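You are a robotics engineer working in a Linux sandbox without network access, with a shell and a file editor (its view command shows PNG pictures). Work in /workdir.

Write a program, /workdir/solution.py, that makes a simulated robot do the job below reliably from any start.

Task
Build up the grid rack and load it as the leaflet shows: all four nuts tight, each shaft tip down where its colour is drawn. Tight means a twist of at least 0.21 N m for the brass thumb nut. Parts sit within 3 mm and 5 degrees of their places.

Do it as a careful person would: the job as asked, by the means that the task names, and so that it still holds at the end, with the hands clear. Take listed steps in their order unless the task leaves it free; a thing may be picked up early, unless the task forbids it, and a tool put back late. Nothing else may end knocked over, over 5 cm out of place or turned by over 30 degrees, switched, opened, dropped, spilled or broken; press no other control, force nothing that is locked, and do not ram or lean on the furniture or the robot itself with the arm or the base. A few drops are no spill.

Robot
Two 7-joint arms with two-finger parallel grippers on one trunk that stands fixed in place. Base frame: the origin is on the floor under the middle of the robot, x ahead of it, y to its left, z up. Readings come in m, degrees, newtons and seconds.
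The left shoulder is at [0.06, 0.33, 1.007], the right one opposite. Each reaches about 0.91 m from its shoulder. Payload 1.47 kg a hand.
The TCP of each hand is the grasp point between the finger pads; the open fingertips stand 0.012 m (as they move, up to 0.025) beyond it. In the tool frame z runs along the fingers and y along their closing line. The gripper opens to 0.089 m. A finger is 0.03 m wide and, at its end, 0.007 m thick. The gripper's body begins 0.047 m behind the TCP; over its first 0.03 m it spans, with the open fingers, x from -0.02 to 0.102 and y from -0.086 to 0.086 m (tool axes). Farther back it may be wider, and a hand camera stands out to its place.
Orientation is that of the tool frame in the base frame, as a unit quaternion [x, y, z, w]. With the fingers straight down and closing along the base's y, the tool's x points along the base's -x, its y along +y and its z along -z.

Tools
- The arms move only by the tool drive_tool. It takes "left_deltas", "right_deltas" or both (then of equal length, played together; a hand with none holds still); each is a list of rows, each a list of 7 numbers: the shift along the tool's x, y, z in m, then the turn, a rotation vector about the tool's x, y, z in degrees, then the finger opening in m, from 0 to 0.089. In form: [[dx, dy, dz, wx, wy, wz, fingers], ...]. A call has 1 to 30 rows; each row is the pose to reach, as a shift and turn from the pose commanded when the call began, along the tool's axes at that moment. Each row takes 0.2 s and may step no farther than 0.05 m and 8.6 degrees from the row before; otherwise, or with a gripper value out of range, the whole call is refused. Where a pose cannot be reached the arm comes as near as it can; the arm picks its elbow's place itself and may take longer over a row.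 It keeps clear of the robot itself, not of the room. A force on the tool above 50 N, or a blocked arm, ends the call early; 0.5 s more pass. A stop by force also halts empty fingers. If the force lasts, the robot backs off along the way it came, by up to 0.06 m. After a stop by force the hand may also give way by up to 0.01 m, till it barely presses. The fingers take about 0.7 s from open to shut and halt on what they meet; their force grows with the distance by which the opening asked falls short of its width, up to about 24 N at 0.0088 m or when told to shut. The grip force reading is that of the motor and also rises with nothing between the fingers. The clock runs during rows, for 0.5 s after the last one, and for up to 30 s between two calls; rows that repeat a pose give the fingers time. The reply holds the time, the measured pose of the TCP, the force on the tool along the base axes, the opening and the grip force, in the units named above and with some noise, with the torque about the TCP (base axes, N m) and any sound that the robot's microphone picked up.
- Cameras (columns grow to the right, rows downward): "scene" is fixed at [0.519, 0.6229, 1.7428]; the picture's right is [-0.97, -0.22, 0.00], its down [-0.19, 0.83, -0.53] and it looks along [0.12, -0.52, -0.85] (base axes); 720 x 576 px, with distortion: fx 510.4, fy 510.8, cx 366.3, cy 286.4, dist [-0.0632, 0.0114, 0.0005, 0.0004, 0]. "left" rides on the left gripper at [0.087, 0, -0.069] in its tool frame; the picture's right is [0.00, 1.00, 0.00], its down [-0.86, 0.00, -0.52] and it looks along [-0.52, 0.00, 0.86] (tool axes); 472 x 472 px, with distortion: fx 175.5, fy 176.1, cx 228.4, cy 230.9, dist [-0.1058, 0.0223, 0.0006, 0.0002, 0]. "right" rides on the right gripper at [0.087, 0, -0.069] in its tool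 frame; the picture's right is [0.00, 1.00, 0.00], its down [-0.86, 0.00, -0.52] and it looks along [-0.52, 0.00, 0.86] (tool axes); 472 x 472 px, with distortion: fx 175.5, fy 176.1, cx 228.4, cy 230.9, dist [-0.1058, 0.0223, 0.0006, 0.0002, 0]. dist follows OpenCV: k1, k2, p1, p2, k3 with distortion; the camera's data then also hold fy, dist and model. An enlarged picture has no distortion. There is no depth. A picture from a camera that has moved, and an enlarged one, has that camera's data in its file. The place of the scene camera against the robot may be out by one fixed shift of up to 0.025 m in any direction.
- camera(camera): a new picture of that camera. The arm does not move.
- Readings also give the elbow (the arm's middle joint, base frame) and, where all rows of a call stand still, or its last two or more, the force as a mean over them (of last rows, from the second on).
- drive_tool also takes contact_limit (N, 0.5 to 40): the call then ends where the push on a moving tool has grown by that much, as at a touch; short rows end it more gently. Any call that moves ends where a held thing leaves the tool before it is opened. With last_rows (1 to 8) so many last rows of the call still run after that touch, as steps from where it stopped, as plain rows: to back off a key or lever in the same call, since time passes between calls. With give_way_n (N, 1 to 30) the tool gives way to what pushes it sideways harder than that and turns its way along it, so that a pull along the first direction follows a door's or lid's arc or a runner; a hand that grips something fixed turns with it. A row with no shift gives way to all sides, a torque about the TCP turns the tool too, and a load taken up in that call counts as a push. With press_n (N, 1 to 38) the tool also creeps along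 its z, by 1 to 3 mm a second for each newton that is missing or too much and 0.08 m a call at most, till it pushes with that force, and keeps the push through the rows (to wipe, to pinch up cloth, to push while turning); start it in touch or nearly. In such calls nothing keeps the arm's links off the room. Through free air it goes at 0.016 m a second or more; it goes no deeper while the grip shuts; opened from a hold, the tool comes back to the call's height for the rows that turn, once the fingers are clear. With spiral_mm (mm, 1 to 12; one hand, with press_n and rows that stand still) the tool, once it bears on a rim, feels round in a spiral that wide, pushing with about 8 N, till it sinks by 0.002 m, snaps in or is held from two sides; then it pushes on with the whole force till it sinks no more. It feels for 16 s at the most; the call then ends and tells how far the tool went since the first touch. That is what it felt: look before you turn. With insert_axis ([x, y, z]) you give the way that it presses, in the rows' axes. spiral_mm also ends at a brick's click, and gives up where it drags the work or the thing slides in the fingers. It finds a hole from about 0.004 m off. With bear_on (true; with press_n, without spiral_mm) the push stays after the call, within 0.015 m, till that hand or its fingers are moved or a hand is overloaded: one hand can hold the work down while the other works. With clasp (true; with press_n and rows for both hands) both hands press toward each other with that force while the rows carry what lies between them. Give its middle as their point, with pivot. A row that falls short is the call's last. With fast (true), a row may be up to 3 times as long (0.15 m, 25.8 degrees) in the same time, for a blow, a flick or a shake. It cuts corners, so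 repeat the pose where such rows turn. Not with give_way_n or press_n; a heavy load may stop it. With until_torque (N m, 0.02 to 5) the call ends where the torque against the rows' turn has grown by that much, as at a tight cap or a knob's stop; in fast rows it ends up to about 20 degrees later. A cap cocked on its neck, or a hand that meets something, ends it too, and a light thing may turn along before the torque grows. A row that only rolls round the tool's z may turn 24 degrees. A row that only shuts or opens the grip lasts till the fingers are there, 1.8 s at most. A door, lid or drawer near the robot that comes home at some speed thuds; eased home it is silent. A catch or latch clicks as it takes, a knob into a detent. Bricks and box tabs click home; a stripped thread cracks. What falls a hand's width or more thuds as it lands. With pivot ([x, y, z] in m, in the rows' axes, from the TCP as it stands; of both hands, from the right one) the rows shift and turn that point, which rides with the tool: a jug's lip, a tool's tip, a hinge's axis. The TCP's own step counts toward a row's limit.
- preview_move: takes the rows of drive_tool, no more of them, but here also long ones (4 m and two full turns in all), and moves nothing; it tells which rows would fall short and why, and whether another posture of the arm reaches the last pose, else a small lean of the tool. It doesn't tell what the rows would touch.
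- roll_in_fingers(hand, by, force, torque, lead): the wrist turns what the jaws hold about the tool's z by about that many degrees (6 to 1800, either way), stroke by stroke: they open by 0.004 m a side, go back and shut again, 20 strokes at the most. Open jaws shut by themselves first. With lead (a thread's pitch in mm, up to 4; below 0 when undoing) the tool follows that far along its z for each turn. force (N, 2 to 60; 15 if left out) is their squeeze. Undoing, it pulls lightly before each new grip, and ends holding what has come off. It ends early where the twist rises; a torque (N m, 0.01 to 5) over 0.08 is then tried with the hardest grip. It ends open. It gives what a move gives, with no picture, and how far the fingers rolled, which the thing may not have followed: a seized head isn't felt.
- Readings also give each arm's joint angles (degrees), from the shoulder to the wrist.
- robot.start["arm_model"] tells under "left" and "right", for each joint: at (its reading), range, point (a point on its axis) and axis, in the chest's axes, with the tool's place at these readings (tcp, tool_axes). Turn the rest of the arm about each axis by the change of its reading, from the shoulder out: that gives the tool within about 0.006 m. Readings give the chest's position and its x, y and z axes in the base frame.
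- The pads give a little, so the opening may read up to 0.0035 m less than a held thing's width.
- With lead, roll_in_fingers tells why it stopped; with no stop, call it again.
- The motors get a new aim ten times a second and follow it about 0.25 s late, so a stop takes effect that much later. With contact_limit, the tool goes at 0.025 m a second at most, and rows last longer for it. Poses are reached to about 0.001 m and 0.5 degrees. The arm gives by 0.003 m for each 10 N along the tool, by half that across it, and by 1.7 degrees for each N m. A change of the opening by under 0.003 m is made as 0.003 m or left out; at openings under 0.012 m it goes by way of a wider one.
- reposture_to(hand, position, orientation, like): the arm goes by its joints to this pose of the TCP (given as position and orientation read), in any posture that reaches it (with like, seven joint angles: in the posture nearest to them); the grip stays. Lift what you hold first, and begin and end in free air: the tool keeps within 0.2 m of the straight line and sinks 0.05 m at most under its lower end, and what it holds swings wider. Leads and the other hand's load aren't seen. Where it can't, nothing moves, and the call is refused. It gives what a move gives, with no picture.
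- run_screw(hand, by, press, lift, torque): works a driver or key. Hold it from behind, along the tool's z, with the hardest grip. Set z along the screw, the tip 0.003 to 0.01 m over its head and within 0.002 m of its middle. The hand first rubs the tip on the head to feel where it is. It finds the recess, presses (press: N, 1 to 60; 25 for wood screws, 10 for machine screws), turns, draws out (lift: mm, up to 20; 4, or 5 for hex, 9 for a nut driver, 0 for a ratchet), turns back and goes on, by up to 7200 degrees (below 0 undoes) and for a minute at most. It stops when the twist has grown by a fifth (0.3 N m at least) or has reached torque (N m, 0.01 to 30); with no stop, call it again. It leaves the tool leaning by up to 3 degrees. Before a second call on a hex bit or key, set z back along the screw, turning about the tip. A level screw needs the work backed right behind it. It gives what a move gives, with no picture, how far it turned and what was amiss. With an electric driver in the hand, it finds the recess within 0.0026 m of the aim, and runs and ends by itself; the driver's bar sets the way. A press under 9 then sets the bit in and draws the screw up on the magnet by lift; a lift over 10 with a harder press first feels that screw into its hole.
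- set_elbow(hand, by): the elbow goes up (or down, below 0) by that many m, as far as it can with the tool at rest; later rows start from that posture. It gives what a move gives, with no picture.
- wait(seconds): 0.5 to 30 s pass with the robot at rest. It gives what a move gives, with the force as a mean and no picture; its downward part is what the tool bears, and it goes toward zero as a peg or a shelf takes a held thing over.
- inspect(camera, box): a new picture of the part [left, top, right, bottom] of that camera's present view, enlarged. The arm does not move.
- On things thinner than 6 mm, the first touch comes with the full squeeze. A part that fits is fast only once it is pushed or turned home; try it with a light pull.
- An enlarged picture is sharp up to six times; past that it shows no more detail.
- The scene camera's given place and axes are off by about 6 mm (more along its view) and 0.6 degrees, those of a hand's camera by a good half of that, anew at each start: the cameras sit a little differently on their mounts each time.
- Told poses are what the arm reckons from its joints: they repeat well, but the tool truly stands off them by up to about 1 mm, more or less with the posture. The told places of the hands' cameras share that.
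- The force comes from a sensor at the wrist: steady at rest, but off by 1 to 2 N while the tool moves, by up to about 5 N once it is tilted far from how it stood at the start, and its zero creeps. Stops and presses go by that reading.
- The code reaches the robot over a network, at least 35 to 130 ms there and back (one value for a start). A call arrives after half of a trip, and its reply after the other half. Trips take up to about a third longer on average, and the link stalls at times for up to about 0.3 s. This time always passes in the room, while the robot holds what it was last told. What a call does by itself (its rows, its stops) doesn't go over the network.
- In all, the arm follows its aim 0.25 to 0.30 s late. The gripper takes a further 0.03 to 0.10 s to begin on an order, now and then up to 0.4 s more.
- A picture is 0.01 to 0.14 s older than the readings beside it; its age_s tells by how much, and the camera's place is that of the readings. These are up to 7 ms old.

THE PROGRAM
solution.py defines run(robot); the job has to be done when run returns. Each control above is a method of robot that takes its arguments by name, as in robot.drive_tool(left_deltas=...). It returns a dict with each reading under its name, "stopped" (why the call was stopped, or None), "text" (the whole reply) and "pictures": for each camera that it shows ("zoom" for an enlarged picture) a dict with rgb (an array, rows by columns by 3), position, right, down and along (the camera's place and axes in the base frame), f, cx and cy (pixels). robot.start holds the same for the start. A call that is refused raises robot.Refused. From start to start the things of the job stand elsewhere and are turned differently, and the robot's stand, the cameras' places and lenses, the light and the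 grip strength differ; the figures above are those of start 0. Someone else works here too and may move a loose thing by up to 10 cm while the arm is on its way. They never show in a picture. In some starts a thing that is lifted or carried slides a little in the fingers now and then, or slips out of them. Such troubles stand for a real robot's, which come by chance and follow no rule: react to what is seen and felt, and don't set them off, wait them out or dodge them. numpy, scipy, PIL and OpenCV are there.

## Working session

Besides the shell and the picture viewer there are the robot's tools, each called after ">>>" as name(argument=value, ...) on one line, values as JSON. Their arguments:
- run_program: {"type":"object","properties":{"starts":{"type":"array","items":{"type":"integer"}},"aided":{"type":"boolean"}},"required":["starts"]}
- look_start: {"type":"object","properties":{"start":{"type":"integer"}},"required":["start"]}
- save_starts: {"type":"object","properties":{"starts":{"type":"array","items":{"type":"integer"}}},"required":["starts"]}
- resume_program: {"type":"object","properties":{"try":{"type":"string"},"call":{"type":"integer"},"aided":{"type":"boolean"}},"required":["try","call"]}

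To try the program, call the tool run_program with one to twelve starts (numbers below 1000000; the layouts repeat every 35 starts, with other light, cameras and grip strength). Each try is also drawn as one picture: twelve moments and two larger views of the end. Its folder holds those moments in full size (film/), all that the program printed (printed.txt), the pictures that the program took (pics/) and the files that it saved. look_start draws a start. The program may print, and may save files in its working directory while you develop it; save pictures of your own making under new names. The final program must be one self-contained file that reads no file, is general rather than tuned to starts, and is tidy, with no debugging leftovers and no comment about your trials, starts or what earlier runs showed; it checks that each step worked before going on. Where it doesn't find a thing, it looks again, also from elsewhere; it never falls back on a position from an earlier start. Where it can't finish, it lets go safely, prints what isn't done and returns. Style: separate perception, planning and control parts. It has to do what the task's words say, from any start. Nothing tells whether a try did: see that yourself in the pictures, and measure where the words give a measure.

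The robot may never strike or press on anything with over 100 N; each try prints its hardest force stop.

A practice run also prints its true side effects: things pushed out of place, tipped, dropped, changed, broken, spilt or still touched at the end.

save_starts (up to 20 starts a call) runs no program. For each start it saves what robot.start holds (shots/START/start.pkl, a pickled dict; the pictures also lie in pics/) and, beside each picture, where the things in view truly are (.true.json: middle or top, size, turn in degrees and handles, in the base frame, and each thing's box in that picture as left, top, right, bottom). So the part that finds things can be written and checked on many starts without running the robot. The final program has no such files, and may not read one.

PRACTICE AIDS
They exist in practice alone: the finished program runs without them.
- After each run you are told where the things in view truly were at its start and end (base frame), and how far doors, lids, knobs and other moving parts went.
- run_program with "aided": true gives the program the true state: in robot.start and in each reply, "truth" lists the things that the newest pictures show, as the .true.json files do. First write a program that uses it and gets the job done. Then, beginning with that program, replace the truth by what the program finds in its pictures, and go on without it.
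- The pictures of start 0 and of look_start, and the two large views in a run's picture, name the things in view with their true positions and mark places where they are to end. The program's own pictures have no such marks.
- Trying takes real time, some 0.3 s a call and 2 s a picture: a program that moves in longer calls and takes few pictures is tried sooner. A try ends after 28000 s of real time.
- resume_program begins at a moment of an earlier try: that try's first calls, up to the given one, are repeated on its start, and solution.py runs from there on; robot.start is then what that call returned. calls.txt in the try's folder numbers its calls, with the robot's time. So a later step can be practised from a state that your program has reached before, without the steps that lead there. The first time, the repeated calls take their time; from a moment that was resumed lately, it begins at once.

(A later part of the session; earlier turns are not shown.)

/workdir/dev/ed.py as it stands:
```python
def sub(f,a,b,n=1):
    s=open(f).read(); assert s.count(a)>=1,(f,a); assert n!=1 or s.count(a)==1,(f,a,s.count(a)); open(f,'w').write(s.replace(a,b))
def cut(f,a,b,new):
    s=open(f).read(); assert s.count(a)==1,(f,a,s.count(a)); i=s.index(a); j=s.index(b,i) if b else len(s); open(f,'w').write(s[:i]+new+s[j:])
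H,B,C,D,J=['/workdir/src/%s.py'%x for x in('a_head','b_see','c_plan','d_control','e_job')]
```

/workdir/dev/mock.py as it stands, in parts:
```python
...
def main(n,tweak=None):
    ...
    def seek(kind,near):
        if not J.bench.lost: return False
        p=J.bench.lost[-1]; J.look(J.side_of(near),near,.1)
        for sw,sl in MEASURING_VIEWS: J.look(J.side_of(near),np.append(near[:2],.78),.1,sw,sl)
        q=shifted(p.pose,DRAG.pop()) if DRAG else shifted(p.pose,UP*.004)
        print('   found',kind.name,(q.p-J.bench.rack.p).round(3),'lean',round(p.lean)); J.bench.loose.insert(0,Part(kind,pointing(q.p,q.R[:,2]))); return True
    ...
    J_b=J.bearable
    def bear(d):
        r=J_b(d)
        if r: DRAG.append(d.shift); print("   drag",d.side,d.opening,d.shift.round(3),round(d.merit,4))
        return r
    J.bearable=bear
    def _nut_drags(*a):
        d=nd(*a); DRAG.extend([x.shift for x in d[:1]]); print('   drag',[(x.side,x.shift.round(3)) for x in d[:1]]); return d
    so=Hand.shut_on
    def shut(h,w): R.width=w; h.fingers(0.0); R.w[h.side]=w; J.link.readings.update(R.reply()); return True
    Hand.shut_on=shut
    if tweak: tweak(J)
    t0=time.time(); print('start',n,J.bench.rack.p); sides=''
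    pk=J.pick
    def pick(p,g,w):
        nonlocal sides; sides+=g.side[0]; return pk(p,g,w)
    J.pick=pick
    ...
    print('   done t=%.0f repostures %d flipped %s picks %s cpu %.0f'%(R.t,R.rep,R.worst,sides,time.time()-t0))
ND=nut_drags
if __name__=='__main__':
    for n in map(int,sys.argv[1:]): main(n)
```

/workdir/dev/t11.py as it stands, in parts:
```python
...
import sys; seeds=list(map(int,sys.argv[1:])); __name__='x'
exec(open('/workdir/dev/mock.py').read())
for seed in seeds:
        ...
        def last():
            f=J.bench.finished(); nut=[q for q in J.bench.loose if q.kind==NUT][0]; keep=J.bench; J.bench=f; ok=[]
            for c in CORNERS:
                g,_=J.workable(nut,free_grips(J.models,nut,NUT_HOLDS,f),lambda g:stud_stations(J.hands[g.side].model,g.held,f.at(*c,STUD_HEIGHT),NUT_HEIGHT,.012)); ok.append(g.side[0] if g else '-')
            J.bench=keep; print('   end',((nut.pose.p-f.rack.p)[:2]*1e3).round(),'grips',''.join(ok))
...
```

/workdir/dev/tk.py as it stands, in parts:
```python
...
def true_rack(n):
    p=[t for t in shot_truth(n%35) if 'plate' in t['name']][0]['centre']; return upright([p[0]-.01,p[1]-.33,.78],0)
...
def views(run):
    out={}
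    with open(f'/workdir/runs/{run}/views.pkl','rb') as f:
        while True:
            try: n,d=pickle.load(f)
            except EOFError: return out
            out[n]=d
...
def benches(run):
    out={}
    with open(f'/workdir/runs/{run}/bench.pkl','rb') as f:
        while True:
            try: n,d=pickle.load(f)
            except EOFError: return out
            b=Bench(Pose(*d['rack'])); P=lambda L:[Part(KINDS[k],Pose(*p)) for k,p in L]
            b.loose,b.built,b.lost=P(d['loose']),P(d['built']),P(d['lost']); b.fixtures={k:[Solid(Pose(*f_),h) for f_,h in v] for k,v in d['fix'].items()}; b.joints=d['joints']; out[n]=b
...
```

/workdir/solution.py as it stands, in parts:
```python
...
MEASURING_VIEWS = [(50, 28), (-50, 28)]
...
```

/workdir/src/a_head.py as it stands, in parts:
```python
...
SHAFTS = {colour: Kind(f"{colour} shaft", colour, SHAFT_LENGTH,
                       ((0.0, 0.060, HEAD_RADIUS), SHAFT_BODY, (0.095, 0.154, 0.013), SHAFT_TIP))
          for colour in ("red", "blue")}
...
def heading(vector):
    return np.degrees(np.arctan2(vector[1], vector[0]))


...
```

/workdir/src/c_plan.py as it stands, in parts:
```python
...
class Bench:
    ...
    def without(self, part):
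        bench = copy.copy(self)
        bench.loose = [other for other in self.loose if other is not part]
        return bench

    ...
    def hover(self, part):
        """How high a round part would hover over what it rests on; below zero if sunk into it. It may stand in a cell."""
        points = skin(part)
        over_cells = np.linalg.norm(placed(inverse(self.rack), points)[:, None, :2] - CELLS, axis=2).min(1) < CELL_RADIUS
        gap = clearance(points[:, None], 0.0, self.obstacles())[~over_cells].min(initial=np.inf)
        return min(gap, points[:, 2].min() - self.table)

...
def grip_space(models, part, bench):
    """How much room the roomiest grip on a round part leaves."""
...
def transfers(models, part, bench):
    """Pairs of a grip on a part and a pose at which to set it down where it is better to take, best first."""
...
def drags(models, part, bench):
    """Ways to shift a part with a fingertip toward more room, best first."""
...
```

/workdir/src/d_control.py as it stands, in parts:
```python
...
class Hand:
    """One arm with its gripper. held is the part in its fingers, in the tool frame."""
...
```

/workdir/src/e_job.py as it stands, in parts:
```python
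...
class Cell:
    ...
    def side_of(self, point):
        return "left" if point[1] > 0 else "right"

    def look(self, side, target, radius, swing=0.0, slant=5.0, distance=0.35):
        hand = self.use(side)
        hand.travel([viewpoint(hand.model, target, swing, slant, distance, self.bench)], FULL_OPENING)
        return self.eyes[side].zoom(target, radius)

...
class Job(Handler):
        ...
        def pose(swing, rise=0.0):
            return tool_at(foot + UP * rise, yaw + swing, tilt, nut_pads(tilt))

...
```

```bash
cd /workdir; sed -n 330,660p src/b_see.py; cat dev/tk.py; cat dev/ev.py dev/sm.py
```

```text
    if top is None or (kind == NUT and view.share_of("brass", placed(upright(top, 0.0), ring(0.0095))) < 0.5):
        return None
    return top


def plate_outline(view, pose):
    """The grid plate's edges without those whose wall faces the camera and so shows a second edge."""
    toward = (view.pose.p - pose.p) @ pose.R - PLATE_OUTLINE[:, :3]
    return PLATE_OUTLINE[(toward * np.cross(PLATE_OUTLINE[:, 3:], UP)).sum(1) < 0.08 * toward[:, 2]]


def fit_plate(view, guesses):
    """The frame of the grid plate's top face near the first of the guesses that leads to it, or None."""
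    best, least = None, 0.35
    for guess in guesses:
        pose, quality = fit([view], plate_outline, guess, (0.015, 0.015, 0.025, 10, 10, 6), 0.008)
        if quality > least:
            best, least = pose, quality
        if quality > 0.55:
            break
    return best


def find_plate(view, centre, half, rises, slopes=((0, 0),)):
    """The frame of the grid plate's top face, in planes that slope by these angles about x and y."""
    for about_x, about_y in slopes:
        plane = Pose(centre, rotation([1, 0, 0], about_x) @ rotation([0, 1, 0], about_y))
        found = matches(view.within(plane), PLATE_OUTLINE, np.zeros(3), half, 0.004, rises, np.arange(-90, 90, 4))
        pose = fit_plate(view, [compose(plane, pose) for _, pose in found[:2]])
        if pose is not None:
            return pose
    return None


def find_spacers(view, centre, half):
    """The spacers that stand near centre, with their tops at its height."""
    spacers = []
    for _, pose in matches(view, SPACER_OUTLINE, centre, half, 0.001, least=0.6)[:12]:
        pose, _ = fit([view], SPACER_OUTLINE, pose, (0.005, 0.005, 0, 0, 0, 0), 0.002)
        face, bore = (np.median(view.colours(placed(pose, ring(radius)))[0], axis=0) for radius in (0.0083, 0.0035))
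        if face.min() > 0.7 * face.max() and face.min() > 1.5 * bore.max():
            spacers.append(Part(SPACER, pose))
    return apart(spacers)


def find_nuts(view, floor):
    """The nuts that lie flat at the height floor."""
    nuts = []
    for patch in blobs(colour_mask(view.rgb, "brass"), 12):
        spots = view.at_height(patch, floor + NUT_HEIGHT)
        if 0.015 < np.ptp(spots, axis=0).max() < 0.09:
            for _, pose in matches(view, NUT_OUTLINE, spots.mean(0), np.ptp(spots, axis=0)[:2] / 2, 0.001)[:3]:
                pose, quality = fit([view], NUT_OUTLINE, pose, (0.01, 0.01, 0, 0, 0, 0), 0.005)
                if quality > 0.5 and view.share_of("brass", placed(pose, ring(0.0095))) > 0.6:
                    nuts.append(Part(NUT, pose))
    return apart(nuts)


def sideways(view, pose):
    """In a round part's frame: the camera's place, and unit vectors square to the axis toward it and aside."""
    eye = (view.pose.p - pose.p) @ pose.R
    toward = unit(eye * [1, 1, 0] + [1e-9, 0, 0])
    return eye, toward, np.array([-toward[1], toward[0], 0.0])


def flanks(sight, radius, depths):
    """The two straight borders of a round stretch."""
    eye, toward, aside = sight
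    near = min(0.9, radius / (eye @ toward + 1e-9))
    points = radius * (toward * near + np.outer([-1, 1], aside) * np.sqrt(1 - near ** 2))
    points = (points - np.multiply.outer(depths, [UP, UP])).reshape(-1, 3)
    return np.hstack([points, np.tile(UP, (len(points), 1))])


def arc(sight, radius, depth, span=1.0, count=15):
    """The part of a rim that lies on the camera's side, or with a radius below zero on the far side."""
    _, toward, aside = sight
    turn = np.linspace(-span, span, count)[:, None]
    return np.hstack([(toward * np.cos(turn) + aside * np.sin(turn)) * radius - UP * depth,
                      aside * np.cos(turn) - toward * np.sin(turn)])


def head_outline(view, pose):
    """The borders of the colour on a shaft's cap and band."""
    sight = eye, toward, _ = sideways(view, pose)
    radius = SHAFT_BAND[2]
    rows = [flanks(sight, radius, (0.003, 0.005)), arc(sight, radius, SHAFT_CAP[1])]
    if eye[2] > 0.6 * eye @ toward:
        rows.append(arc(sight, -radius, 0.003, 1.3))
    if abs(eye[2]) < 2 * eye @ toward:
        rows += [flanks(sight, radius, np.linspace(*SHAFT_BAND[:2], 7)[1:-1]),
                 arc(sight, radius, SHAFT_BAND[0]), arc(sight, radius, SHAFT_BAND[1])]
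    return np.vstack(rows)


def stem_outline(kind, view, pose):
    """The straight borders of a hanging shaft's or spacer's steel, well under its top."""
    stretches = [(0.03, SPACER_LENGTH, SPACER_RADIUS)] if kind == SPACER else [SHAFT_BODY, SHAFT_NECK, SHAFT_TIP]
    return np.vstack([flanks(sideways(view, pose), radius, np.arange(top + 0.002, bottom - 0.001, 0.002))
                      for top, bottom, radius in stretches])


def bush_outline(kind):
    """The outline of a spacer or a nut, as a function of view and pose."""
    _, length, radius = kind.stretches[0]
    top = NUT_OUTLINE if kind == NUT else SPACER_OUTLINE
    bottom = top - [0, 0, kind.length, 0, 0, 0]
    if kind == NUT:
        bottom = np.vstack([ring(radius, z=-length), ring(NUT_BOSS_RADIUS, z=-kind.length, count=24), bottom[36:]])

    def outline(view, pose):
        sight = eye, toward, _ = sideways(view, pose)
        aside, level_with = eye @ toward, eye[2] + np.array([0.0, length])
        facing = level_with * [1, -1] > 0.2 * aside
        rows = [face for face, shown in zip((top, bottom), facing) if shown]
        slant = aside / np.hypot(aside, level_with.mean())
        if aside > 1.25 * radius and slant * length > 0.0025:
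            rows.append(flanks(sight, radius, np.linspace(0, length, int(slant * length / 0.003) + 3)[1:-1]))
            span = min(1.4, np.arccos(radius / aside))
            rows += [arc(sight, radius, depth, span, 19) for depth, shown in zip((0.0, length), facing) if not shown]
            if kind == NUT and abs(eye[2]) < 0.3 * aside:
                rows += [flanks(sight, NUT_BOSS_RADIUS, (0.012, 0.0135)), arc(sight, NUT_BOSS_RADIUS, NUT_HEIGHT, 1.2, 11)]
        elif kind == SPACER and eye[2] > 0:
            far_end = ring(SPACER_BORE_RADIUS, z=-length)
            at_mouth = eye + (far_end[:, :3] - eye) * eye[2] / level_with[1]
            rows.append(far_end[np.linalg.norm(at_mouth, axis=1) < 0.9 * SPACER_BORE_RADIUS])
        return np.vstack(rows or [top])

    return outline


def traced(views, kind):
    """The views as a round part is best traced in them, and its outline there."""
    if kind.colour in SHAFTS:
        return [view.only(kind.colour) for view in views], head_outline
    return views, bush_outline(kind)


def likeness(view, part):
    """How well the colours in the view suit a round part, up to one."""
    sight = sideways(view, part.pose)

    def share(colour, top, bottom, radius):
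        points = np.vstack([arc(sight, radius, depth, 0.9, 5) for depth in np.linspace(top, bottom, 7)[1:-1]])
        return colour_mask(view.colours(placed(part.pose, points)), colour).mean()

    if part.kind.colour not in SHAFTS:
        return share(part.kind.colour, *part.kind.stretches[0][:2], 0.6 * part.kind.stretches[0][2])
    band, cap, waist, body = (share(part.kind.colour, *stretch) for stretch in (SHAFT_BAND, SHAFT_CAP, SHAFT_WAIST, SHAFT_BODY))
    return 0.4 * band + 0.3 * cap + 0.15 * (share("steel", *SHAFT_BODY) + share("steel", *SHAFT_TIP)) - waist - body


def refit(view, part):
    """The part where a close view shows it after a small shift, or None."""
    if part.kind == PLATE:
        pose = fit_plate(view, [part.pose])
        return None if pose is None else Part(PLATE, pose)
    if part.lean < 8:
        top = find_top(view, part.kind, part.pose.p, 0.008)
        return None if top is None else Part(part.kind, Pose(top, part.pose.R))
    freedom = (0, 0.01, 0.01, 15, 0, 0) if abs(part.lean - 90) < 45 else (0.008, 0.008, 0, 0, 0, 0)
    pose, quality = fit(*traced([view], part.kind), part.pose, freedom, 0.004)
    return Part(part.kind, pose) if quality > 0.3 else None


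def find_shafts(view, height):
    """The shafts that lie with their axes near this height."""
    found = []
    for kind in SHAFTS.values():
        for patch in blobs(colour_mask(view.rgb, kind.colour), 20):
            spots = view.at_height(patch, height)
            if not 0.03 < np.ptp(spots, axis=0).max() < 0.08:
                continue
            crossing, sight = spots.mean(0), unit(spots.mean(0) - view.pose.p)
            across = heading(np.linalg.svd(spots - crossing, full_matrices=False)[2][0])
            guesses = []
            for axis in [level(across + side + turn) for side in (-90, 90) for turn in range(-30, 31, 10)]:
                parallax = 0.8 * HEAD_RADIUS * (sight @ axis) / np.linalg.norm(np.cross(sight, axis))
                guesses.append(Part(kind, pointing(crossing + axis * (np.mean(SHAFT_BAND[:2]) - parallax), axis)))
            guess = max(guesses, key=lambda shaft: likeness(view, shaft))
            shaft = refit(view, guess) if likeness(view, guess) > 0.3 else None
            if shaft is not None and likeness(view, shaft) > 0.6:
                found.append(shaft)
    return apart(sorted(found, key=lambda shaft: -likeness(view, shaft)))


# A place in a view where a part may lie: points along the line of sight, the depths under
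# the part's top face at which that line may meet its axis, and the ways that axis may point.
Sighting = namedtuple("Sighting", "line depths axes")


def directions(count):
    """Unit vectors spread evenly over all sides, from straight up to straight down."""
    return [level(137.508 * k) * np.sqrt(1 - z * z) + UP * z for k, z in enumerate(np.linspace(1, -1, count))]


def sight_line(view, pixel, table):
    heights = table + np.arange(0.003, 0.235, 0.003)
    return view.at_height(np.tile(pixel, (len(heights), 1)), heights)


def spacer_sightings(view, centre, radius, table):
    """Where a view may show a spacer: as a bar from its side, or as a ring from above."""
    floor, half, found = np.append(centre[:2], table), (radius, radius), []
    for score, pose in matches(view, LYING_SPACER_OUTLINE, floor, half, 0.002, (0.015, 0.045), np.arange(0, 180, 3), 0.4)[:24]:
        normal = np.cross(pose.p - view.pose.p, pose.R[:, 0])
        axes = [rotation(normal, pitch) @ pose.R[:, 0] for pitch in range(-60, 61, 4)]
        found.append((score, Sighting(sight_line(view, view.project(pose.p), table), (SPACER_LENGTH / 2,), axes)))
    for score, pose in matches(view, SPACER_OUTLINE, floor, half, 0.0015, (0.08, 0.11, 0.145), least=0.45)[:24]:
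        if view.share_of("steel", placed(pose, ring(0.0083))) > 0.6:
            found.append((score, Sighting(sight_line(view, view.project(pose.p), table), (0.0,), directions(1000)[:80])))
    kept = []
    for _, sighting in sorted(found, key=lambda entry: -entry[0]):
        if all(other.depths != sighting.depths or np.linalg.norm(other.line[0] - sighting.line[0]) > 0.006 for other in kept):
            kept.append(sighting)
    return kept


def sightings(view, kind, centre, radius, table):
    """Where a view may show a round part, however it lies; the likeliest first."""
    if kind == SPACER:
        return spacer_sightings(view, centre, radius, table)
    depths = (NUT_DISC / 2,) if kind == NUT else (np.mean(SHAFT_BAND[:2]), np.mean(SHAFT_CAP[:2]))
    return [Sighting(sight_line(view, patch.mean(0), table), depths, directions(200))
            for patch in sorted(blobs(colour_mask(view.rgb, kind.colour), 20), key=len, reverse=True)
            if 0.015 < np.ptp(view.at_height(patch, table), axis=0).max() < 0.15]


def edge_support(view, centre):
    """A function that weighs the view's edges for and against an outline at a pose, for each of many shifts."""
    shrink = min(1.0, 1 / (0.0011 * view.scale(centre)))
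    field = edge_field(cv2.resize(view.rgb, None, fx=shrink, fy=shrink, interpolation=cv2.INTER_AREA))

    def support(outline, pose, shifts):
        points = placed(pose, outline)
        tangents = view.project(points + outline[:, 3:] @ pose.R.T * 1e-4) - view.project(points)
        doubled = -2 * np.arctan2(tangents[:, 1], tangents[:, 0])
        pixels = ((view.project(points + shifts[:, None]) + 0.5) * shrink - 0.5).astype(np.float32)
        edges = cv2.remap(field, pixels[..., 0], pixels[..., 1], cv2.INTER_LINEAR)
        return (edges[..., 0] @ np.cos(doubled) + edges[..., 1] @ np.sin(doubled)) - 0.25 * len(outline)

    return support


def best_fits(views, kind, seeds, freedom):
    """The round parts that suit the views, from guesses at the pose; the best first."""
    tinted, outline = traced(views, kind)
    found = []
    for seed in seeds:
        pose, quality = fit(tinted, outline, seed, freedom, 0.003)
        part = Part(kind, pointing(pose.p, pose.R[:, 2]))
        if quality > 0.45 and max(likeness(view, part) for view in views) > 0.5:
            found.append((quality, part))
    return sorted(found, key=lambda entry: -entry[0])


def leading(seeds, count):
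    return [pose for _, pose in sorted(seeds, key=lambda seed: -seed[0])[:count]]


def measure(views, kind, sighting, table):
    """The round parts, lying in any way, that views from several sides may show at a sighting, as (quality, part)."""
    tinted, outline = traced(views, kind)
    centre = sighting.line[len(sighting.line) // 5]
    supports = [edge_support(view, centre) for view in tinted]

    def best_shift(pose, shifts):
        score = sum(support(outline(view, pose), pose, shifts) for view, support in zip(tinted, supports))
        score[pose.p[2] + shifts[:, 2] - max(0.0, pose.R[2, 2]) * kind.length < table - 0.005] = -np.inf
        return score.max(), shifted(pose, shifts[score.argmax()])

    seeds = [best_shift(pointing(centre + axis * depth, axis), sighting.line - centre)
             for axis, depth in itertools.product(sighting.axes, sighting.depths)]
    if kind == NUT:
        seeds = leading(seeds[:len(seeds) // 2], 2) + leading(seeds[len(seeds) // 2:], 2)
    else:
        slides = np.arange(-0.025, 0.0251, 0.001)
        seeds = leading([best_shift(pose, np.outer(slides, pose.R[:, 2])) for pose in leading(seeds, 8)], 3)
    return [(quality, part.reversed() if kind == SPACER and part.lean > 90 else part)
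            for quality, part in best_fits(views, kind, seeds, (0.008, 0.008, 0.012, 20, 20, 0))]


def find_end_on(view, part):
    """An upright part that the view looks down on, with a spacer's lean from the far end of its bore; or None."""
    top, axis = find_top(view, part.kind, part.pose.p, 0.008, 0.012), part.pose.R[:, 2]
    if top is not None and part.kind == SPACER:
        end = locate(view, BORE_OUTLINE, top - axis * SPACER_LENGTH, 0.005)
        axis = None if end is None else unit(top - end)
    return None if top is None or axis is None else Part(part.kind, pointing(top, axis))


def swung(part, tool, reach):
    """The frames that a round part takes on as it swings up to this far between a tool's fingers."""
    closing = tool.R[:, 1]
    across = unit(np.cross(closing, part.pose.R[:, 2]))
    start = Pose(part.pose.p, np.column_stack([across, closing, np.cross(across, closing)]))
    return [turned(start, tool.p, closing, swing) for swing in np.arange(-reach, reach + 0.1, 1.5)]


def best_slides(view, outline, poses, slides):
    """Each pose after the slide that lays the outline best on the view's edges, as (score, pose)."""
    support = edge_support(view, poses[0].p)
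    scores = [support(outline(view, pose), pose, slides) for pose in poses]
    return [(score.max(), shifted(pose, slides[score.argmax()])) for pose, score in zip(poses, scores)]


def find_held(view, part, tool, reach):
    """A round part that may have slid between the fingers of a tool, and swung up to this far; or None."""
    (tinted,), outline = traced([view], part.kind)
    steps = np.arange(-0.018, 0.0181, 0.001)
    slides = np.array(list(itertools.product(steps, (-0.001, 0.0, 0.001), steps))) @ tool.R.T
    seeds = best_slides(tinted, outline, swung(part, tool, reach)[::2], slides)
    found = best_fits([view], part.kind, leading(seeds, 4), (0.006, 0.003, 0.006, 0, min(8, reach), 0))
    return found[0][1] if found else None


def find_swung(view, part, tool):
    """A shaft or spacer that hangs in a tool's fingers, swung as a view from the side shows it; or None."""
    outline, poses = functools.partial(stem_outline, part.kind), swung(part, tool, 45)
    slides = np.outer(np.arange(-0.009, 0.0091, 0.0005), np.cross(tool.R[:, 1], UP))
    _, seed = max(best_slides(view, outline, poses, slides), key=lambda seed: seed[0])
    pose, quality = fit([view], outline, seed, (0.003, 0, 0, 0, 2, 0), 0.0015)
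    return Part(part.kind, pose) if quality > 0.35 else None
import pickle,time,json,os,glob
from PIL import Image
exec(''.join(open(f).read() for f in sorted(glob.glob('/workdir/src/[a-c]_*.py'))))
np.set_printoptions(precision=4, suppress=True, linewidth=160)
st=pickle.load(open('/workdir/shots/0/start.pkl','rb'))
A={s:ArmModel(st,s) for s in SIDES}
table=[slab(upright([1,0,0.74],0),(2,2),-0.1,0)]
NOB=np.zeros((0,4))
def shot_truth(n):
    seen={}
    for f in glob.glob(f'/workdir/shots/{n}/pics/*true*'):
        T=json.load(open(f)); T=T if isinstance(T,list) else T['things']
        for t in T: seen[(t['name'],tuple(t['centre']))]=t
    return list(seen.values())
def true_rack(n):
    p=[t for t in shot_truth(n%35) if 'plate' in t['name']][0]['centre']; return upright([p[0]-.01,p[1]-.33,.78],0)
def load(f,mount=None):
    d=pickle.load(open(f if f.endswith('pkl') else f+'.pkl','rb')); v=View.__new__(View); v.__dict__.update(d); v.rgb=v.rgb.astype(np.float32); v.told=Pose(*v.told); v.pose=Pose(*v.pose)
    if mount is not None: v.pose=nudged(v.told,mount)
    return v
S20=[0,1,4,5,8,9,12,15,18,19]
def v20(n,name):
    d=f'/workdir/runs/020_start{n}/'
    def ld(k,m=None):
        v=load(d+k,m); v.centre=v.centre-.5; return v
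    side=name.split('_')[0]; f=d+side+'_cal2.pkl'
    if name=='scene': return ld(name)
    if not os.path.exists(f): pickle.dump(calibrate([ld(f'{side}_c{k}') for k in range(6)],true_rack(n))[0],open(f,'wb'))
    return ld(name,pickle.load(open(f,'rb')))
def truth20(n,w): return [t for t in pickle.load(open(f'/workdir/runs/020_start{n}/truth.pkl','rb')) if w in t['name']]
def draw(v,pts,name,k=2):
    im=cv2.resize(v.rgb.clip(0,255).astype(np.uint8),None,fx=k,fy=k,interpolation=cv2.INTER_CUBIC)
    for p in v.project(pts): cv2.circle(im,tuple(int(round(x)) for x in np.clip((p+.5)*k-.5,-99,9999)),1,(0,255,0),-1)
    Image.fromarray(im).save('/workdir/pics/'+name+'.png')
def views(run):
    out={}
    with open(f'/workdir/runs/{run}/views.pkl','rb') as f:
        while True:
            try: n,d=pickle.load(f)
            except EOFError: return out
            out[n]=d
def mkview(d):
    v=View.__new__(View); v.__dict__.update(d); v.rgb=cv2.imdecode(d['rgb'],1).astype(np.float32); v.told=Pose(*v.told); v.pose=Pose(*v.pose); v.tool=Pose(*v.tool); return v
def rect(v,c,half,step,name,grid=.02):
    im,pts=v.from_above(np.array(c,float),half,step); im=np.clip(np.nan_to_num(im)**.75*4.2,0,255).astype(np.uint8)[::-1,::-1].copy(); pts=pts[::-1,::-1]
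    for ax,vals in((0,pts[:,0,0]),(1,pts[0,:,1])):
        for g in np.arange(np.ceil(vals.min()/grid)*grid,vals.max(),grid):
            k=int(np.abs(vals-g).argmin())
            if ax==0: im[k,::6]=(255,255,0); cv2.putText(im,'%d'%round(g*1e3),(0,k),0,.35,(255,255,0))
            else: im[::6,k]=(255,255,0); cv2.putText(im,'%d'%round(g*1e3),(k,10),0,.35,(255,255,0))
    Image.fromarray(im).save('/workdir/pics/'+name+'.png')
KINDS={k.name:k for k in (PLATE,SPACER,NUT,*SHAFTS.values())}
def truth_part(t):
    n=t['name']; c=np.array(t['centre'],float)
    if 'plate' in n: return Part(PLATE,upright(c+UP*.0015,t['yaw']+90))
    k=SPACER if 'spacer' in n else NUT if 'nut' in n else SHAFTS[n.split()[0]]
    ax=UP if t['tilt']<1 else level(t['yaw'])*np.sin(np.radians(t['tilt']))+UP*np.cos(np.radians(t['tilt']))
    return Part(k,pointing(c+ax*k.length/2,ax))
def true_bench(n):
    b=Bench(true_rack(n)); b.loose=apart([truth_part(t) for t in shot_truth(n) if 'plate' not in t['name']])+[truth_part(t) for t in shot_truth(n) if 'plate' in t['name']][:1]; b.enter_holders()
    b.fixtures['leaflet']=[slab(Pose(b.at(.30,-.09,.095),rotation([0,1,0],-60)),LEAFLET_HALF,-.01,.004)]
    return b
def benches(run):
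    out={}
    with open(f'/workdir/runs/{run}/bench.pkl','rb') as f:
        while True:
            try: n,d=pickle.load(f)
            except EOFError: return out
            b=Bench(Pose(*d['rack'])); P=lambda L:[Part(KINDS[k],Pose(*p)) for k,p in L]
            b.loose,b.built,b.lost=P(d['loose']),P(d['built']),P(d['lost']); b.fixtures={k:[Solid(Pose(*f_),h) for f_,h in v] for k,v in d['fix'].items()}; b.joints=d['joints']; out[n]=b
M=list(A.values())
def tsph(op,held=None):
    s=[finger_spheres(op),hand_spheres(op)]
    return np.vstack(s+[part_spheres(held)] if held else s)
import re
_c={}
def balanced(run,V,n):
    side=[m[2] for l in open(f'/workdir/runs/{run}/log.txt') for m in [re.match(r"#(\d+) (?:inspect|camera) \{'camera': '(\w+)'",l)] if m and int(m[1])==n][0]
    if (run,side) not in _c:
        ks=[int(m[1]) for l in open(f'/workdir/runs/{run}/log.txt') for m in [re.match(r"#(\d+) inspect \{'camera': '%s'"%side,l)] if m][:6]
        _c[run,side]=colour_cast([mkview(V[k]) for k in ks],true_rack(int(run.split('start')[1])))
    v=mkview(V[n]); v.rgb=(v.rgb/_c[run,side]).astype(np.float32); return v
_v20=v20
def v20(n,name):
    v=_v20(n,name); side=name.split('_')[0]
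    if (n,side) not in _c: _c[n,side]=colour_cast([_v20(n,f'{side}_c{k}') for k in range(6)],true_rack(n))
    v.rgb=(v.rgb/_c[n,side]).astype(np.float32); return v
import sys,re
run=sys.argv[1]; lo=int(sys.argv[2]) if len(sys.argv)>2 else 0; hi=int(sys.argv[3]) if len(sys.argv)>3 else 10**6; W=int(sys.argv[4]) if len(sys.argv)>4 else 110
pat=sys.argv[5] if len(sys.argv)>5 else r'!!|\*\*|GAVE|== (drag|rearr|seek|unload|restore)|>> (examine|workable)|passed its limit|slipped'
n=0; last=None
for l in open(f'/workdir/runs/{run}/log.txt'):
    m=re.match(r'#(\d+) ',l)
    if m: n=int(m[1])
    if lo<=n<=hi and re.search(pat,l):
        t=l.strip().replace(', ',',').replace('.0,',',').replace('the ','')[:W]
        if t[:30]!=last: print(n,t)
        last=t[:30]
import sys,re,collections
for run in sys.argv[1:]:
    n=0; out=[]; 
    for l in open(f'/workdir/runs/{run}/log.txt'):
        m=re.match(r'#(\d+) ',l)
        if m: n=int(m[1])
        t=None
        if l.startswith('#### STEP'): t='|'+''.join(w[:2] for w in l.split()[2:4])+l.split()[-1][:1]*l.split()[-1].isdigit()
        elif l.startswith('!!'): t=re.sub(r'\b(the|a|to|there is|was|had|been|of|in|not|did|it|be)\b','',l.split(' ',2)[2].split('(')[0]); t='!%d:'%n+' '.join(t.split())[:24]
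        elif l.startswith('** drop'): t='DROP'
        elif l.startswith('== drag'): t='drag'
        elif 'passed its limit' in l and l[0]=='#': t='FORCE%d'%n
        if t is None: continue
        key=t.split(':')[-1]
        if key in [o.split(':')[-1] for o in out[-2:]] and t[0]!='|': continue
        if t[0]=='|' and out and out[-1][0]=='|': out.pop()
        out.append(t)
    print(run[4:],' '.join(out))
```

```bash
cd /workdir; python3 - <<'E'
exec(open('/workdir/dev/ed.py').read())
M='/workdir/dev/mock.py'
sub(M,"        for sw,sl in MEASURING_VIEWS: J.look(J.side_of(near),np.append(near[:2],.78),.1,sw,sl)\n","        for sw,sl in ((50,25),(-50,25),(0,5),(50,35),(-50,35)): J.look(J.side_of(near),np.append(near[:2],.78),.1,sw,sl)\n")
sub(M,"    nd=ND\n","")
cut(M,"    def _nut_drags","    so=Hand.shut_on","")
sub(M,"ND=nut_drags\n","")
E
export OMP_NUM_THREADS=1; (timeout 560 python3 dev/mock.py 4 10 12 0 1 2 3 5 6 7 > /tmp/m1.txt 2>&1 &) ; timeout 560 python3 dev/mock.py 18 16 19 8 9 11 13 14 15 17 > /tmp/m2.txt 2>&1; cat /tmp/m1.txt /tmp/m2.txt | cut -c1-150
```

```text
start 4 [0.72 0.08 0.78]
   drag left 0.012 [0.026 0.015 0.   ] 0.0599
   found nut [ 0.136  0.037 -0.025] lean 3
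   found nut [-0.145  0.128 -0.025] lean 0
   done t=1055 repostures 34 flipped ['move_the_nuts_out_from_behind_the_rack'] picks llllllllrlrrrrrr cpu 30
start 10 [0.72 0.03 0.78]
   done t=903 repostures 21 flipped ['fit_spacer_1', 'start_nut_1'] picks lllllrlllrrrrrr cpu 23
start 12 [0.72 0.08 0.78]
   drag left 0.085 [0.   0.05 0.  ] 0.088
   found nut [ 0.147  0.169 -0.026] lean 0
   done t=962 repostures 26 flipped [] picks lllllllllrrrrrr cpu 33
start 0 [0.72 0.08 0.78]
   done t=935 repostures 28 flipped [] picks lllllrlrlrrrrrr cpu 16
start 1 [ 0.77 -0.02  0.78]
   done t=927 repostures 22 flipped ['fit_spacer_2', 'start_nut_2'] picks rllllrlrrrrrrrr cpu 17
start 2 [0.72 0.08 0.78]
   done t=934 repostures 29 flipped [] picks lllllrlllrrrrrr cpu 16
start 3 [0.72 0.08 0.78]
   done t=930 repostures 27 flipped ['start_nut_2', 'start_nut_3'] picks lllllllrlrrrrrr cpu 17
start 5 [0.72 0.03 0.78]
   done t=908 repostures 23 flipped ['fit_spacer_1'] picks lllllrlllrrrrrr cpu 18
start 6 [0.72 0.08 0.78]
   done t=935 repostures 26 flipped ['start_nut_1'] picks lllllrllrrrrrrr cpu 40
start 7 [0.72 0.03 0.78]
   done t=907 repostures 23 flipped ['fit_spacer_1'] picks lllllrlllrrrrrr cpu 38
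start 18 [0.72 0.03 0.78]
   drag left 0.085 [ 0.005 -0.019  0.   ] 0.0129
   found nut [ 0.115  0.08  -0.025] lean 3
   drag left 0.012 [0.01  0.017 0.   ] 0.0478
   CLOSE move_the_nuts_out_from_behind_the_rack left feel gap -1 (7..-1) other 442 [0.834 0.104 0.78 ]
   CLOSE move_the_nuts_out_from_behind_the_rack left feel gap -1 (-1..1) other 448 [0.844 0.121 0.78 ]
   found nut [ 0.125  0.098 -0.025] lean 3
   drag left 0.045 [0.   0.08 0.  ] 0.1022
   found nut [ 0.125  0.178 -0.025] lean 3
   done t=1068 repostures 23 flipped ['fit_spacer_1'] picks lllllrlllrrrrrr cpu 46
start 16 [0.72 0.13 0.78]
   done t=910 repostures 24 flipped [] picks lllllllllrrrrrr cpu 19
start 19 [0.72 0.08 0.78]
   found nut [-0.145  0.128 -0.025] lean 0
   done t=997 repostures 32 flipped ['move_the_nuts_out_from_behind_the_rack'] picks llllllrlllrrrrrr cpu 17
start 8 [ 0.72 -0.02  0.78]
   done t=927 repostures 20 flipped ['fit_spacer_1', 'fit_spacer_2', 'start_nut_2', 'start_nut_3'] picks lllllrlrrrrrrrr cpu 36
start 9 [0.77 0.08 0.78]
   done t=892 repostures 21 flipped ['fit_spacer_1', 'fit_spacer_2'] picks lllllllllrrrrrr cpu 37
start 11 [0.72 0.08 0.78]
   done t=940 repostures 28 flipped [] picks lllllrlrlrrrrrr cpu 32
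start 13 [0.72 0.03 0.78]
   done t=906 repostures 20 flipped ['fit_spacer_1'] picks lllllllllrrrrrr cpu 37
start 14 [0.72 0.08 0.78]
   done t=940 repostures 27 flipped [] picks lllllrlrlrrrrrr cpu 37
start 15 [0.72 0.13 0.78]
   done t=922 repostures 25 flipped [] picks lllllrlllrrrrrr cpu 37
start 17 [0.72 0.08 0.78]
   done t=938 repostures 28 flipped ['start_nut_2'] picks lllllrlrlrrrrrr cpu 38
```

```bash
cd /workdir; python3 dev/sm.py $(ls runs | grep ^029) | cut -c1-900
```

```text
start106 |fisp1 DROP !55:spacer slipped out finge !71:spacer where !90:fingers missed spacer !131:spacer moved first |fisp2 DROP !164:spacer slipped out finge |fisp3 DROP !219:spacer slipped out finge |fisp4 DROP !261:spacer slipped out finge |fith !315:grid plate slipped out f DROP !328:grid plate slipped out !345:grid plate moved first !351:grid plate slipped out f |losh1 DROP |losh2 !650:shaft's body caught its  |losh3 DROP !723:blue shaft slipped out f |losh5 !889:no blue shaft found |losh6 DROP !1073:red shaft slipped out fi !1097:red shaft keeps sliding  |chth !1173:blue shaft is no longer 
start109 |moth drag !47:nut where !97:no room take nut |fisp2 DROP !126:spacer slipped out finge |fith DROP !222:grid plate slipped out !241:grid plate moved first |stnu4 !338:no room take nut |losh2 DROP !573:blue shaft slipped out f |losh3 DROP |losh4 !756:red shaft keeps sliding  DROP !776:red shaft slipped out fi |losh5 DROP !841:blue shaft slipped out f |losh6 DROP |chth
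start113 |fisp1 !123:spacer go DROP !227:spacer slipped out finge !324:spacer go |fisp2 DROP !627:spacer slipped out finge !719:spacer go |fisp4 DROP !930:spacer slipped out finge !1034:no room take spacer |stnu1 DROP !1077:nut slipped out fingers drag !1086:no room move nut |stnu3 drag !1106:no room move nut |stnu4 !1116:nut slipped out fingers |losh1 !1292:red shaft go |losh2 DROP !1584:blue shaft slipped out f !1614:right hand get where sen !1651:fingers missed blue shaf !1685:blue shaft moved first |losh3 DROP !1823:blue shaft slipped out f |losh4 DROP !1929:red shaft slipped out fi !1950:fingers missed red shaft FORCE1970 !1970:left hand get where sent !1974:red shaft slipped out fi !2111:red shaft go |losh6 !2266:no red shaft found |chth !2454:red shaft is no longer s
start117 |moth drag !49:nut where !73:no room take nut |fisp1 DROP !84:spacer slipped out finge |fisp3 DROP !145:spacer slipped out finge !239:no room take spacer |fith !348:grid plate go FORCE350 !350:left hand get where sent FORCE351 !352:grid plate slipped out f !364:grid plate where !375:fingers missed grid plat
start35 |fisp1 !86:spacer slide down stud !100:spacer keeps sliding fin |fisp2 !157:spacer is seen hand |stnu2 !283:nut where drag !294:no room move nut |stnu4 drag !322:no room move nut |chth
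start44 |fisp3 !123:spacer is seen hand |losh3 !570:blue shaft slipped out f |chth
start53 |moth drag !49:nut where !120:no room move nut drag |fisp2 !182:part slid too far finger !191:spacer slipped out finge |fisp4 !259:spacer is seen hand !307:spacer where !349:fingers missed spacer !523:no room take spacer |stnu2 !632:nut slipped out fingers |stnu4 drag !713:no room move nut |losh1 !839:red shaft slipped out fi |chth
start54 |moth !49:nut where drag !56:no room move nut |fisp1 !92:part slid too far finger |stnu4 drag !336:no room move nut |losh2 !616:blue shaft go |losh3 !767:blue shaft keeps sliding |losh4 !847:fingers missed red shaft |losh5 !1027:blue shaft go |chth
start72 |fisp1 DROP !58:spacer slipped out finge !105:spacer moved first |fisp2 DROP !137:spacer slipped out finge !236:fingers missed spacer !287:no room take spacer |fith !312:grid plate does sit its  FORCE327 !327:left hand get where sent FORCE329 !330:grid plate slipped out f !351:grid plate where !368:left hand get where sent !370:grid plate slipped out f
start75 |fisp1 DROP !57:spacer slipped out finge |fisp4 DROP |fith !167:grid plate slipped out !171:no room take grid plate
start76 |fisp2 DROP !90:spacer slipped out finge |fisp3 DROP !136:spacer slipped out finge |fisp4 DROP !182:spacer slipped out finge !242:fingers missed spacer |stnu2 !382:nut where DROP !403:nut slipped out fingers !438:nut moved first drag !439:no room move nut |stnu4 drag !470:no room move nut |losh1 DROP |losh3 !733:blue shaft slipped out f |losh4 DROP !844:red shaft slipped out fi |losh5 DROP !949:blue shaft is seen hand |losh6 DROP !1070:red shaft is seen hand |chth !1119:blue shaft is no longer 
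start85 |fisp1 DROP !57:spacer slipped out finge |fisp2 DROP !118:spacer is seen hand !176:spacer where !216:spacer moved first |fisp4 DROP !270:spacer slipped out finge |stnu1 DROP !335:nut slipped out fingers drag !344:no room move nut |stnu3 drag !375:no room move nut |losh1 DROP !445:red shaft slipped out fi |losh2 DROP !537:blue shaft slipped out f !560:no room take blue shaft |losh4 DROP !575:red shaft slipped out fi !586:no room take red shaft |losh5 !588:no room take blue shaft |losh6 !588:no room take red shaft |chth !592:blue shaft is no longer 
```

```bash
cd /workdir; cat > dev/t20.py <<'E'
exec(open('/workdir/dev/tk.py').read())
import sys
for run,n,kn in (('029_start53',523,'spacer'),('029_start72',287,'spacer'),('029_start113',1034,'spacer'),('029_start117',239,'spacer'),('029_start85',560,'blue shaft'),('029_start85',586,'red shaft')):
    Bs=benches(run); k=max(x for x in Bs if x<=n); b=Bs[k]
    p=[p for p in b.loose if p.kind.name==kn][0]
    t0=time.time(); loc=lambda v:((v-b.rack.p)*1e3).round().tolist()
    print(run,k,'rack',b.rack.p,'mid',loc(p.middle),'ax',p.pose.R[:,2].round(2),'hover %.1f'%(b.without(p).hover(p)*1e3),'space %.1f'%(grip_space(M,p,b)*1e3),'transfers',len(transfers(M,p,b)),end=' ')
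    d=drags(M,p,b); print('drags',len(d),[(x.side,x.opening,x.shift.round(3).tolist(),round(x.merit,3)) for x in d[:1]],'%.0fs'%(time.time()-t0))
    print('    others',[(q.kind.name[:3],loc(q.middle)) for q in b.loose if q is not p and np.linalg.norm(q.middle-p.middle)<.15])
E
OMP_NUM_THREADS=1 python3 dev/t20.py; for r in 53 72 113 117 85; do ls runs/029_start$r | tr '\n' ' '; echo; done
```

```text
029_start53 523 rack [0.7198 0.0308 0.7804] mid [287.0, -733.0, -30.0] ax [0.97 0.16 0.16] hover -10.1 space -1000.0 transfers 0 drags 0 [] 7s
    others []
029_start72 287 rack [0.7202 0.0815 0.7809] mid [-68.0, -527.0, -20.0] ax [-1.    0.01  0.07] hover -3.4 space -1000.0 transfers 0 drags 0 [] 3s
    others [('blu', [-59.0, -453.0, 0.0]), ('red', [-59.0, -510.0, 0.0]), ('red', [-59.0, -393.0, 0.0])]
029_start113 1034 rack [ 0.7201 -0.0196  0.779 ] mid [-72.0, -526.0, -18.0] ax [-1.   -0.01  0.06] hover -6.5 space -1000.0 transfers 0 drags 33 [('right', 0.045, [-0.019, 0.005, 0.0], np.float64(0.03))] 3s
    others [('red', [-59.0, -396.0, -0.0]), ('blu', [-58.0, -452.0, -0.0]), ('red', [-57.0, -510.0, -0.0])]
029_start117 239 rack [0.7207 0.0797 0.7807] mid [-71.0, -527.0, -22.0] ax [-1.   -0.01  0.05] hover -4.2 space -1000.0 transfers 0 drags 39 [('right', 0.045, [-0.019, 0.005, 0.0], np.float64(0.03))] 3s
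    others [('blu', [-60.0, -453.0, -0.0]), ('red', [-60.0, -394.0, -0.0]), ('red', [-60.0, -511.0, -0.0])]
029_start85 560 rack [0.7201 0.1288 0.7794] mid [232.0, 14.0, -23.0] ax [0.24 0.96 0.12] hover -3.8 space -1000.0 transfers 0 drags 0 [] 4s
    others []
029_start85 586 rack [0.7194 0.1312 0.7816] mid [23.0, -173.0, -15.0] ax [ 0.97 -0.23  0.03] hover -2.6 space 1.0 transfers 0 drags 0 [] 3s
    others []
bench.pkl calls.txt film film.png log.txt pics printed.txt solution.py views.pkl 
bench.pkl calls.txt film film.png log.txt pics printed.txt solution.py views.pkl 
bench.pkl calls.txt film film.png log.txt pics printed.txt solution.py views.pkl 
bench.pkl calls.txt film film.png log.txt pics printed.txt solution.py views.pkl 
bench.pkl calls.txt film film.png log.txt pics printed.txt solution.py views.pkl 
```

```bash
cd /workdir; cat > dev/tr.py <<'E'
# tr.py RUN word lo hi : truth history of things
exec(open('/workdir/dev/tk.py').read())
import sys
run,w=sys.argv[1:3]; lo,hi=map(int,sys.argv[3:5]); V=views(run); last={}
r=true_rack(int(run.split('start')[1])%35) if int(run.split('start')[1])%35<20 else None
for n,d in V.items():
    for t in d['truth']:
        if w in t['name']:
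            c=np.array(t['centre']); key=(t['name'],*(c*200).round(),round(t['tilt']/10))
            if key not in last and lo<=n<=hi: print(n,t['name'][:12],((c-np.array(d['rack'][0]))*1e3).round().astype(int).tolist(),'yaw',round(t['yaw']),'tilt',round(t['tilt']))
            last[key]=1
E
for a in "53 240 530" "113 900 1040" "72 120 290" "117 130 240"; do set -- $a; echo == $1; python3 dev/tr.py 029_start$1 spacer $2 $3 | head -12; done; python3 dev/ev.py 029_start53 240 530 150 | head -30
```

```text
== 53
243 tall spacer [-75, -119, 54] yaw -135 tilt 0
254 tall spacer [-95, 113, 197] yaw -83 tilt 13
262 tall spacer [-96, 112, 197] yaw -82 tilt 13
277 tall spacer [-165, -12, -29] yaw -124 tilt 90
== 113
910 tall spacer [-95, -101, 195] yaw -133 tilt 1
918 tall spacer [-73, -120, 54] yaw -133 tilt 0
935 tall spacer [-146, 131, -29] yaw 156 tilt 90
== 72
125 tall spacer [76, -119, 55] yaw 10 tilt 180
142 tall spacer [-55, 291, -3] yaw -84 tilt 90
== 117
134 tall spacer [74, 120, 54] yaw -101 tilt 0
150 tall spacer [315, 222, -768] yaw -89 tilt 90
243 >> workable  -> [G(left P([583.8,437,838.3] z[0.772,0.136,-0.621]) sp15.0 m11.5) [P([583.8,437,883.3] z[0.772,0.136,-0.621]) P([583.8,437,838.3] z[0.7
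243 ** swing -16.478841528489042
251 ** true held space[-22.8,-0.5,31.8] ax[0.581,0.003,-0.814]
259 !! present spacer is not seen in hand
266 == unload [Hand]
270 == seek [spacer [577.8,-2.7,796.7]]
283 >> examine  -> None 88.1s
292 >> examine  -> None 61.0s
303 >> examine  -> space[577.2,-27.2,789.3] ax[-0.256,-0.303,0.918] 52.3s
303 >> workable  -> [G(right P([567.2,-39,825.1] z[0.8,0.532,-0.278]) sp15.0 m10.5) [P([570.3,-44.2,869.3] z[0.8,0.532,-0.278]) P([567.2,-39,825.1] z[0.8,
307 !! pick spacer was not where it had been
308 == seek [spacer [577.2,-27.2,789.3]]
318 >> examine  -> None 89.5s
329 >> examine  -> None 81.0s
340 >> examine  -> space[575.5,-21.2,783.6] ax[-0.242,-0.282,0.928] 48.7s
340 >> workable  -> [G(right P([566,-32.2,819.8] z[0.623,0.728,-0.285]) sp15.0 m10.0) [P([566,-32.2,864.8] z[0.623,0.728,-0.285]) P([566,-32.2,819.8] z[0.
349 !! pick fingers missed spacer
350 == seek [spacer [575.5,-21.2,783.6]]
360 >> examine  -> None 93.7s
369 >> examine  -> None 78.6s
380 >> examine  -> space[576.5,-23.7,785.8] ax[-0.246,-0.293,0.924] 38.8s
380 >> workable  -> [G(right P([566.9,-35.1,821.8] z[0.895,0.284,-0.344]) sp15.0 m9.9) [P([569.2,-45.6,864.1] z[0.895,0.284,-0.344]) P([566.9,-35.1,821.8]
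389 !! pick fingers missed spacer
390 == seek [spacer [576.5,-23.7,785.8]]
400 >> examine  -> None 103.8s
411 >> examine  -> None 99.4s
422 >> examine  -> space[575.7,-28.6,795.8] ax[-0.248,-0.289,0.925] 46.5s
422 >> workable  -> [G(left P([566,-39.9,831.9] z[0.749,-0.331,-0.574]) sp15.0 m9.6) [P([555.7,-51.9,870.3] z[0.749,-0.331,-0.574]) P([566,-39.9,831.9] z[
433 !! pick fingers missed spacer
434 == seek [spacer [575.7,-28.6,795.8]]
```

```bash
cd /workdir; cat > dev/t21.py <<'E'
exec(open('/workdir/dev/tk.py').read())
import sys,re
for run in sorted(os.listdir('/workdir/runs')):
    if not run.startswith(tuple(sys.argv[1:])) or not os.path.exists(f'/workdir/runs/{run}/bench.pkl'): continue
    Bs=benches(run); ks=sorted(Bs); out=[]
    for k in ks:
        b=Bs[k]
        for tag,L in (('lost',b.lost),('found',b.loose)):
            for p in L:
                if p.kind.colour in SHAFTS:
                    m=((p.middle-b.rack.p)*1e3).round().astype(int); tray=abs(p.lean-90)<1.5 and abs(m[2])<3 and m[1]<-200
                    t='%s%s%s l%d h%d'%(tag[0].upper(),p.kind.name[0],tuple(m.tolist()),p.lean,heading(p.pose.R[:,2]))
                    if not tray and t not in [o[1] for o in out]: out.append((k,t))
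    if out: print(run,' '.join('%d:%s'%(k,t.replace(', ',',')) for k,t in out))
E
python3 dev/t21.py 02
```

```text
027_start0 660:Lr(45,-81,103) l0 h143 674:Fr(94,-88,126) l85 h164
027_start12 940:Lb(-55,-438,66) l86 h6 1008:Lr(-33,-355,96) l46 h21 1016:Fr(4,-281,-4) l92 h3
027_start3 623:Lb(-53,-325,66) l83 h8
027_start5 644:Lb(-14,-251,104) l34 h43
029_start106 725:Lb(-118,161,63) l1 h-48 1074:Lr(-77,-286,114) l24 h29 1109:Lr(-145,-65,-18) l90 h90 1119:Fr(-145,-65,-20) l85 h89
029_start109 574:Lb(-58,-267,57) l87 h-1 777:Lr(-42,-79,212) l0 h-166 842:Lb(-42,-395,74) l72 h19
029_start113 1585:Lb(-9,-132,213) l0 h40 1630:Lb(-145,-1,-17) l90 h-89 1641:Fb(-147,-6,-21) l84 h-88 1652:Lb(-147,-6,-21) l84 h-88 1660:Fb(-145,-8,-22) l84 h-88 1676:Lb(-142,62,-2) l90 h90 1686:Fb(-134,61,-22) l83 h88 1699:Lb(-147,61,-12) l90 h90 1709:Fb(-147,62,-21) l84 h91 1824:Lb(-6,30,213) l0 h-74 1931:Lr(-26,-192,67) l0 h12 1942:Fr(-40,-170,54) l13 h107 1951:Lr(-40,-170,54) l13 h107 1959:Fr(-101,-174,-25) l80 h166 1976:Lr(-144,61,9) l90 h90 2017:Lr(-62,-514,103) l95 h0
029_start44 571:Lb(14,48,212) l0 h-43
029_start53 840:Lr(-59,-218,92) l88 h0
029_start76 734:Lb(-21,-260,98) l41 h40 845:Lr(-22,-122,212) l0 h133 998:Lb(-42,0,206) l0 h36
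029_start85 446:Lr(-61,-221,69) l90 h0 539:Lb(140,-34,71) l0 h117 560:Fb(232,14,-23) l83 h76 576:Lr(-2,-209,132) l3 h39 576:Fb(233,12,-26) l83 h76 586:Fr(23,-173,-15) l88 h-13
```

```bash
cd /workdir; python3 dev/ev.py 029_start76 925 1125 170 '!!|\*\*|GAVE|== |>> (examine|find_swung|find_end_on|find_held|arrived)|slipped' | cut -c1-175 | head -48
```

```text
925 >> find_held  -> blue [718.7,-119.2,913.1] ax[0.015,0.044,0.999] 3.3s
927 >> find_held  -> blue [720,-117.2,916.2] ax[-0.005,-0.013,1.0] 3.2s
940 == present [Hand function]
940 ** drop at row 24
947 >> find_swung  -> None 0.1s
948 >> find_end_on  -> None 0.0s
949 >> find_held  -> None 2.0s
949 !! present blue shaft is not seen in hand
950 == install [blue shaft [-0.0413 0 0.158] method]
951 == present [Hand function]
953 >> find_swung  -> blue [705.8,72.3,992.6] ax[-0.192,0.066,0.979] 0.1s
954 >> find_end_on  -> None 0.1s
955 >> find_held  -> None 0.2s
955 !! present blue shaft is not seen in hand
956 == unload [Hand]
956 == install [blue shaft [-0.0413 0 0.158] method]
957 == present [Hand function]
959 >> find_swung  -> blue [705.9,71.7,992.8] ax[-0.215,0.068,0.974] 0.1s
960 >> find_end_on  -> None 0.1s
961 >> find_held  -> None 0.2s
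961 !! present blue shaft is not seen in hand
962 == unload [Hand]
962 == install [blue shaft [-0.0413 0 0.158] method]
963 == present [Hand function]
965 >> find_swung  -> blue [705.9,70.4,992.7] ax[-0.201,0.073,0.977] 0.1s
966 >> find_end_on  -> None 0.1s
967 >> find_held  -> None 0.2s
967 !! present blue shaft is not seen in hand
968 == unload [Hand]
968 == install [blue shaft [-0.0413 0 0.158] method]
969 == present [Hand function]
971 >> find_swung  -> blue [705.4,69.6,992.5] ax[-0.193,0.073,0.978] 0.1s
972 >> find_end_on  -> None 0.1s
973 >> find_held  -> None 0.2s
973 !! present blue shaft is not seen in hand
974 == unload [Hand]
974 == install [blue shaft [-0.0413 0 0.158] method]
975 == present [Hand function]
977 >> find_swung  -> blue [704.4,69.5,992.4] ax[-0.193,0.073,0.979] 0.2s
978 >> find_end_on  -> None 0.0s
979 >> find_held  -> None 0.1s
979 !! present blue shaft is not seen in hand
980 == unload [Hand]
980 == install [blue shaft [-0.0413 0 0.158] method]
981 == present [Hand function]
983 >> find_swung  -> blue [704,70,992.2] ax[-0.21,0.08,0.974] 0.1s
984 >> find_end_on  -> None 0.1s
985 >> find_held  -> None 0.2s
```

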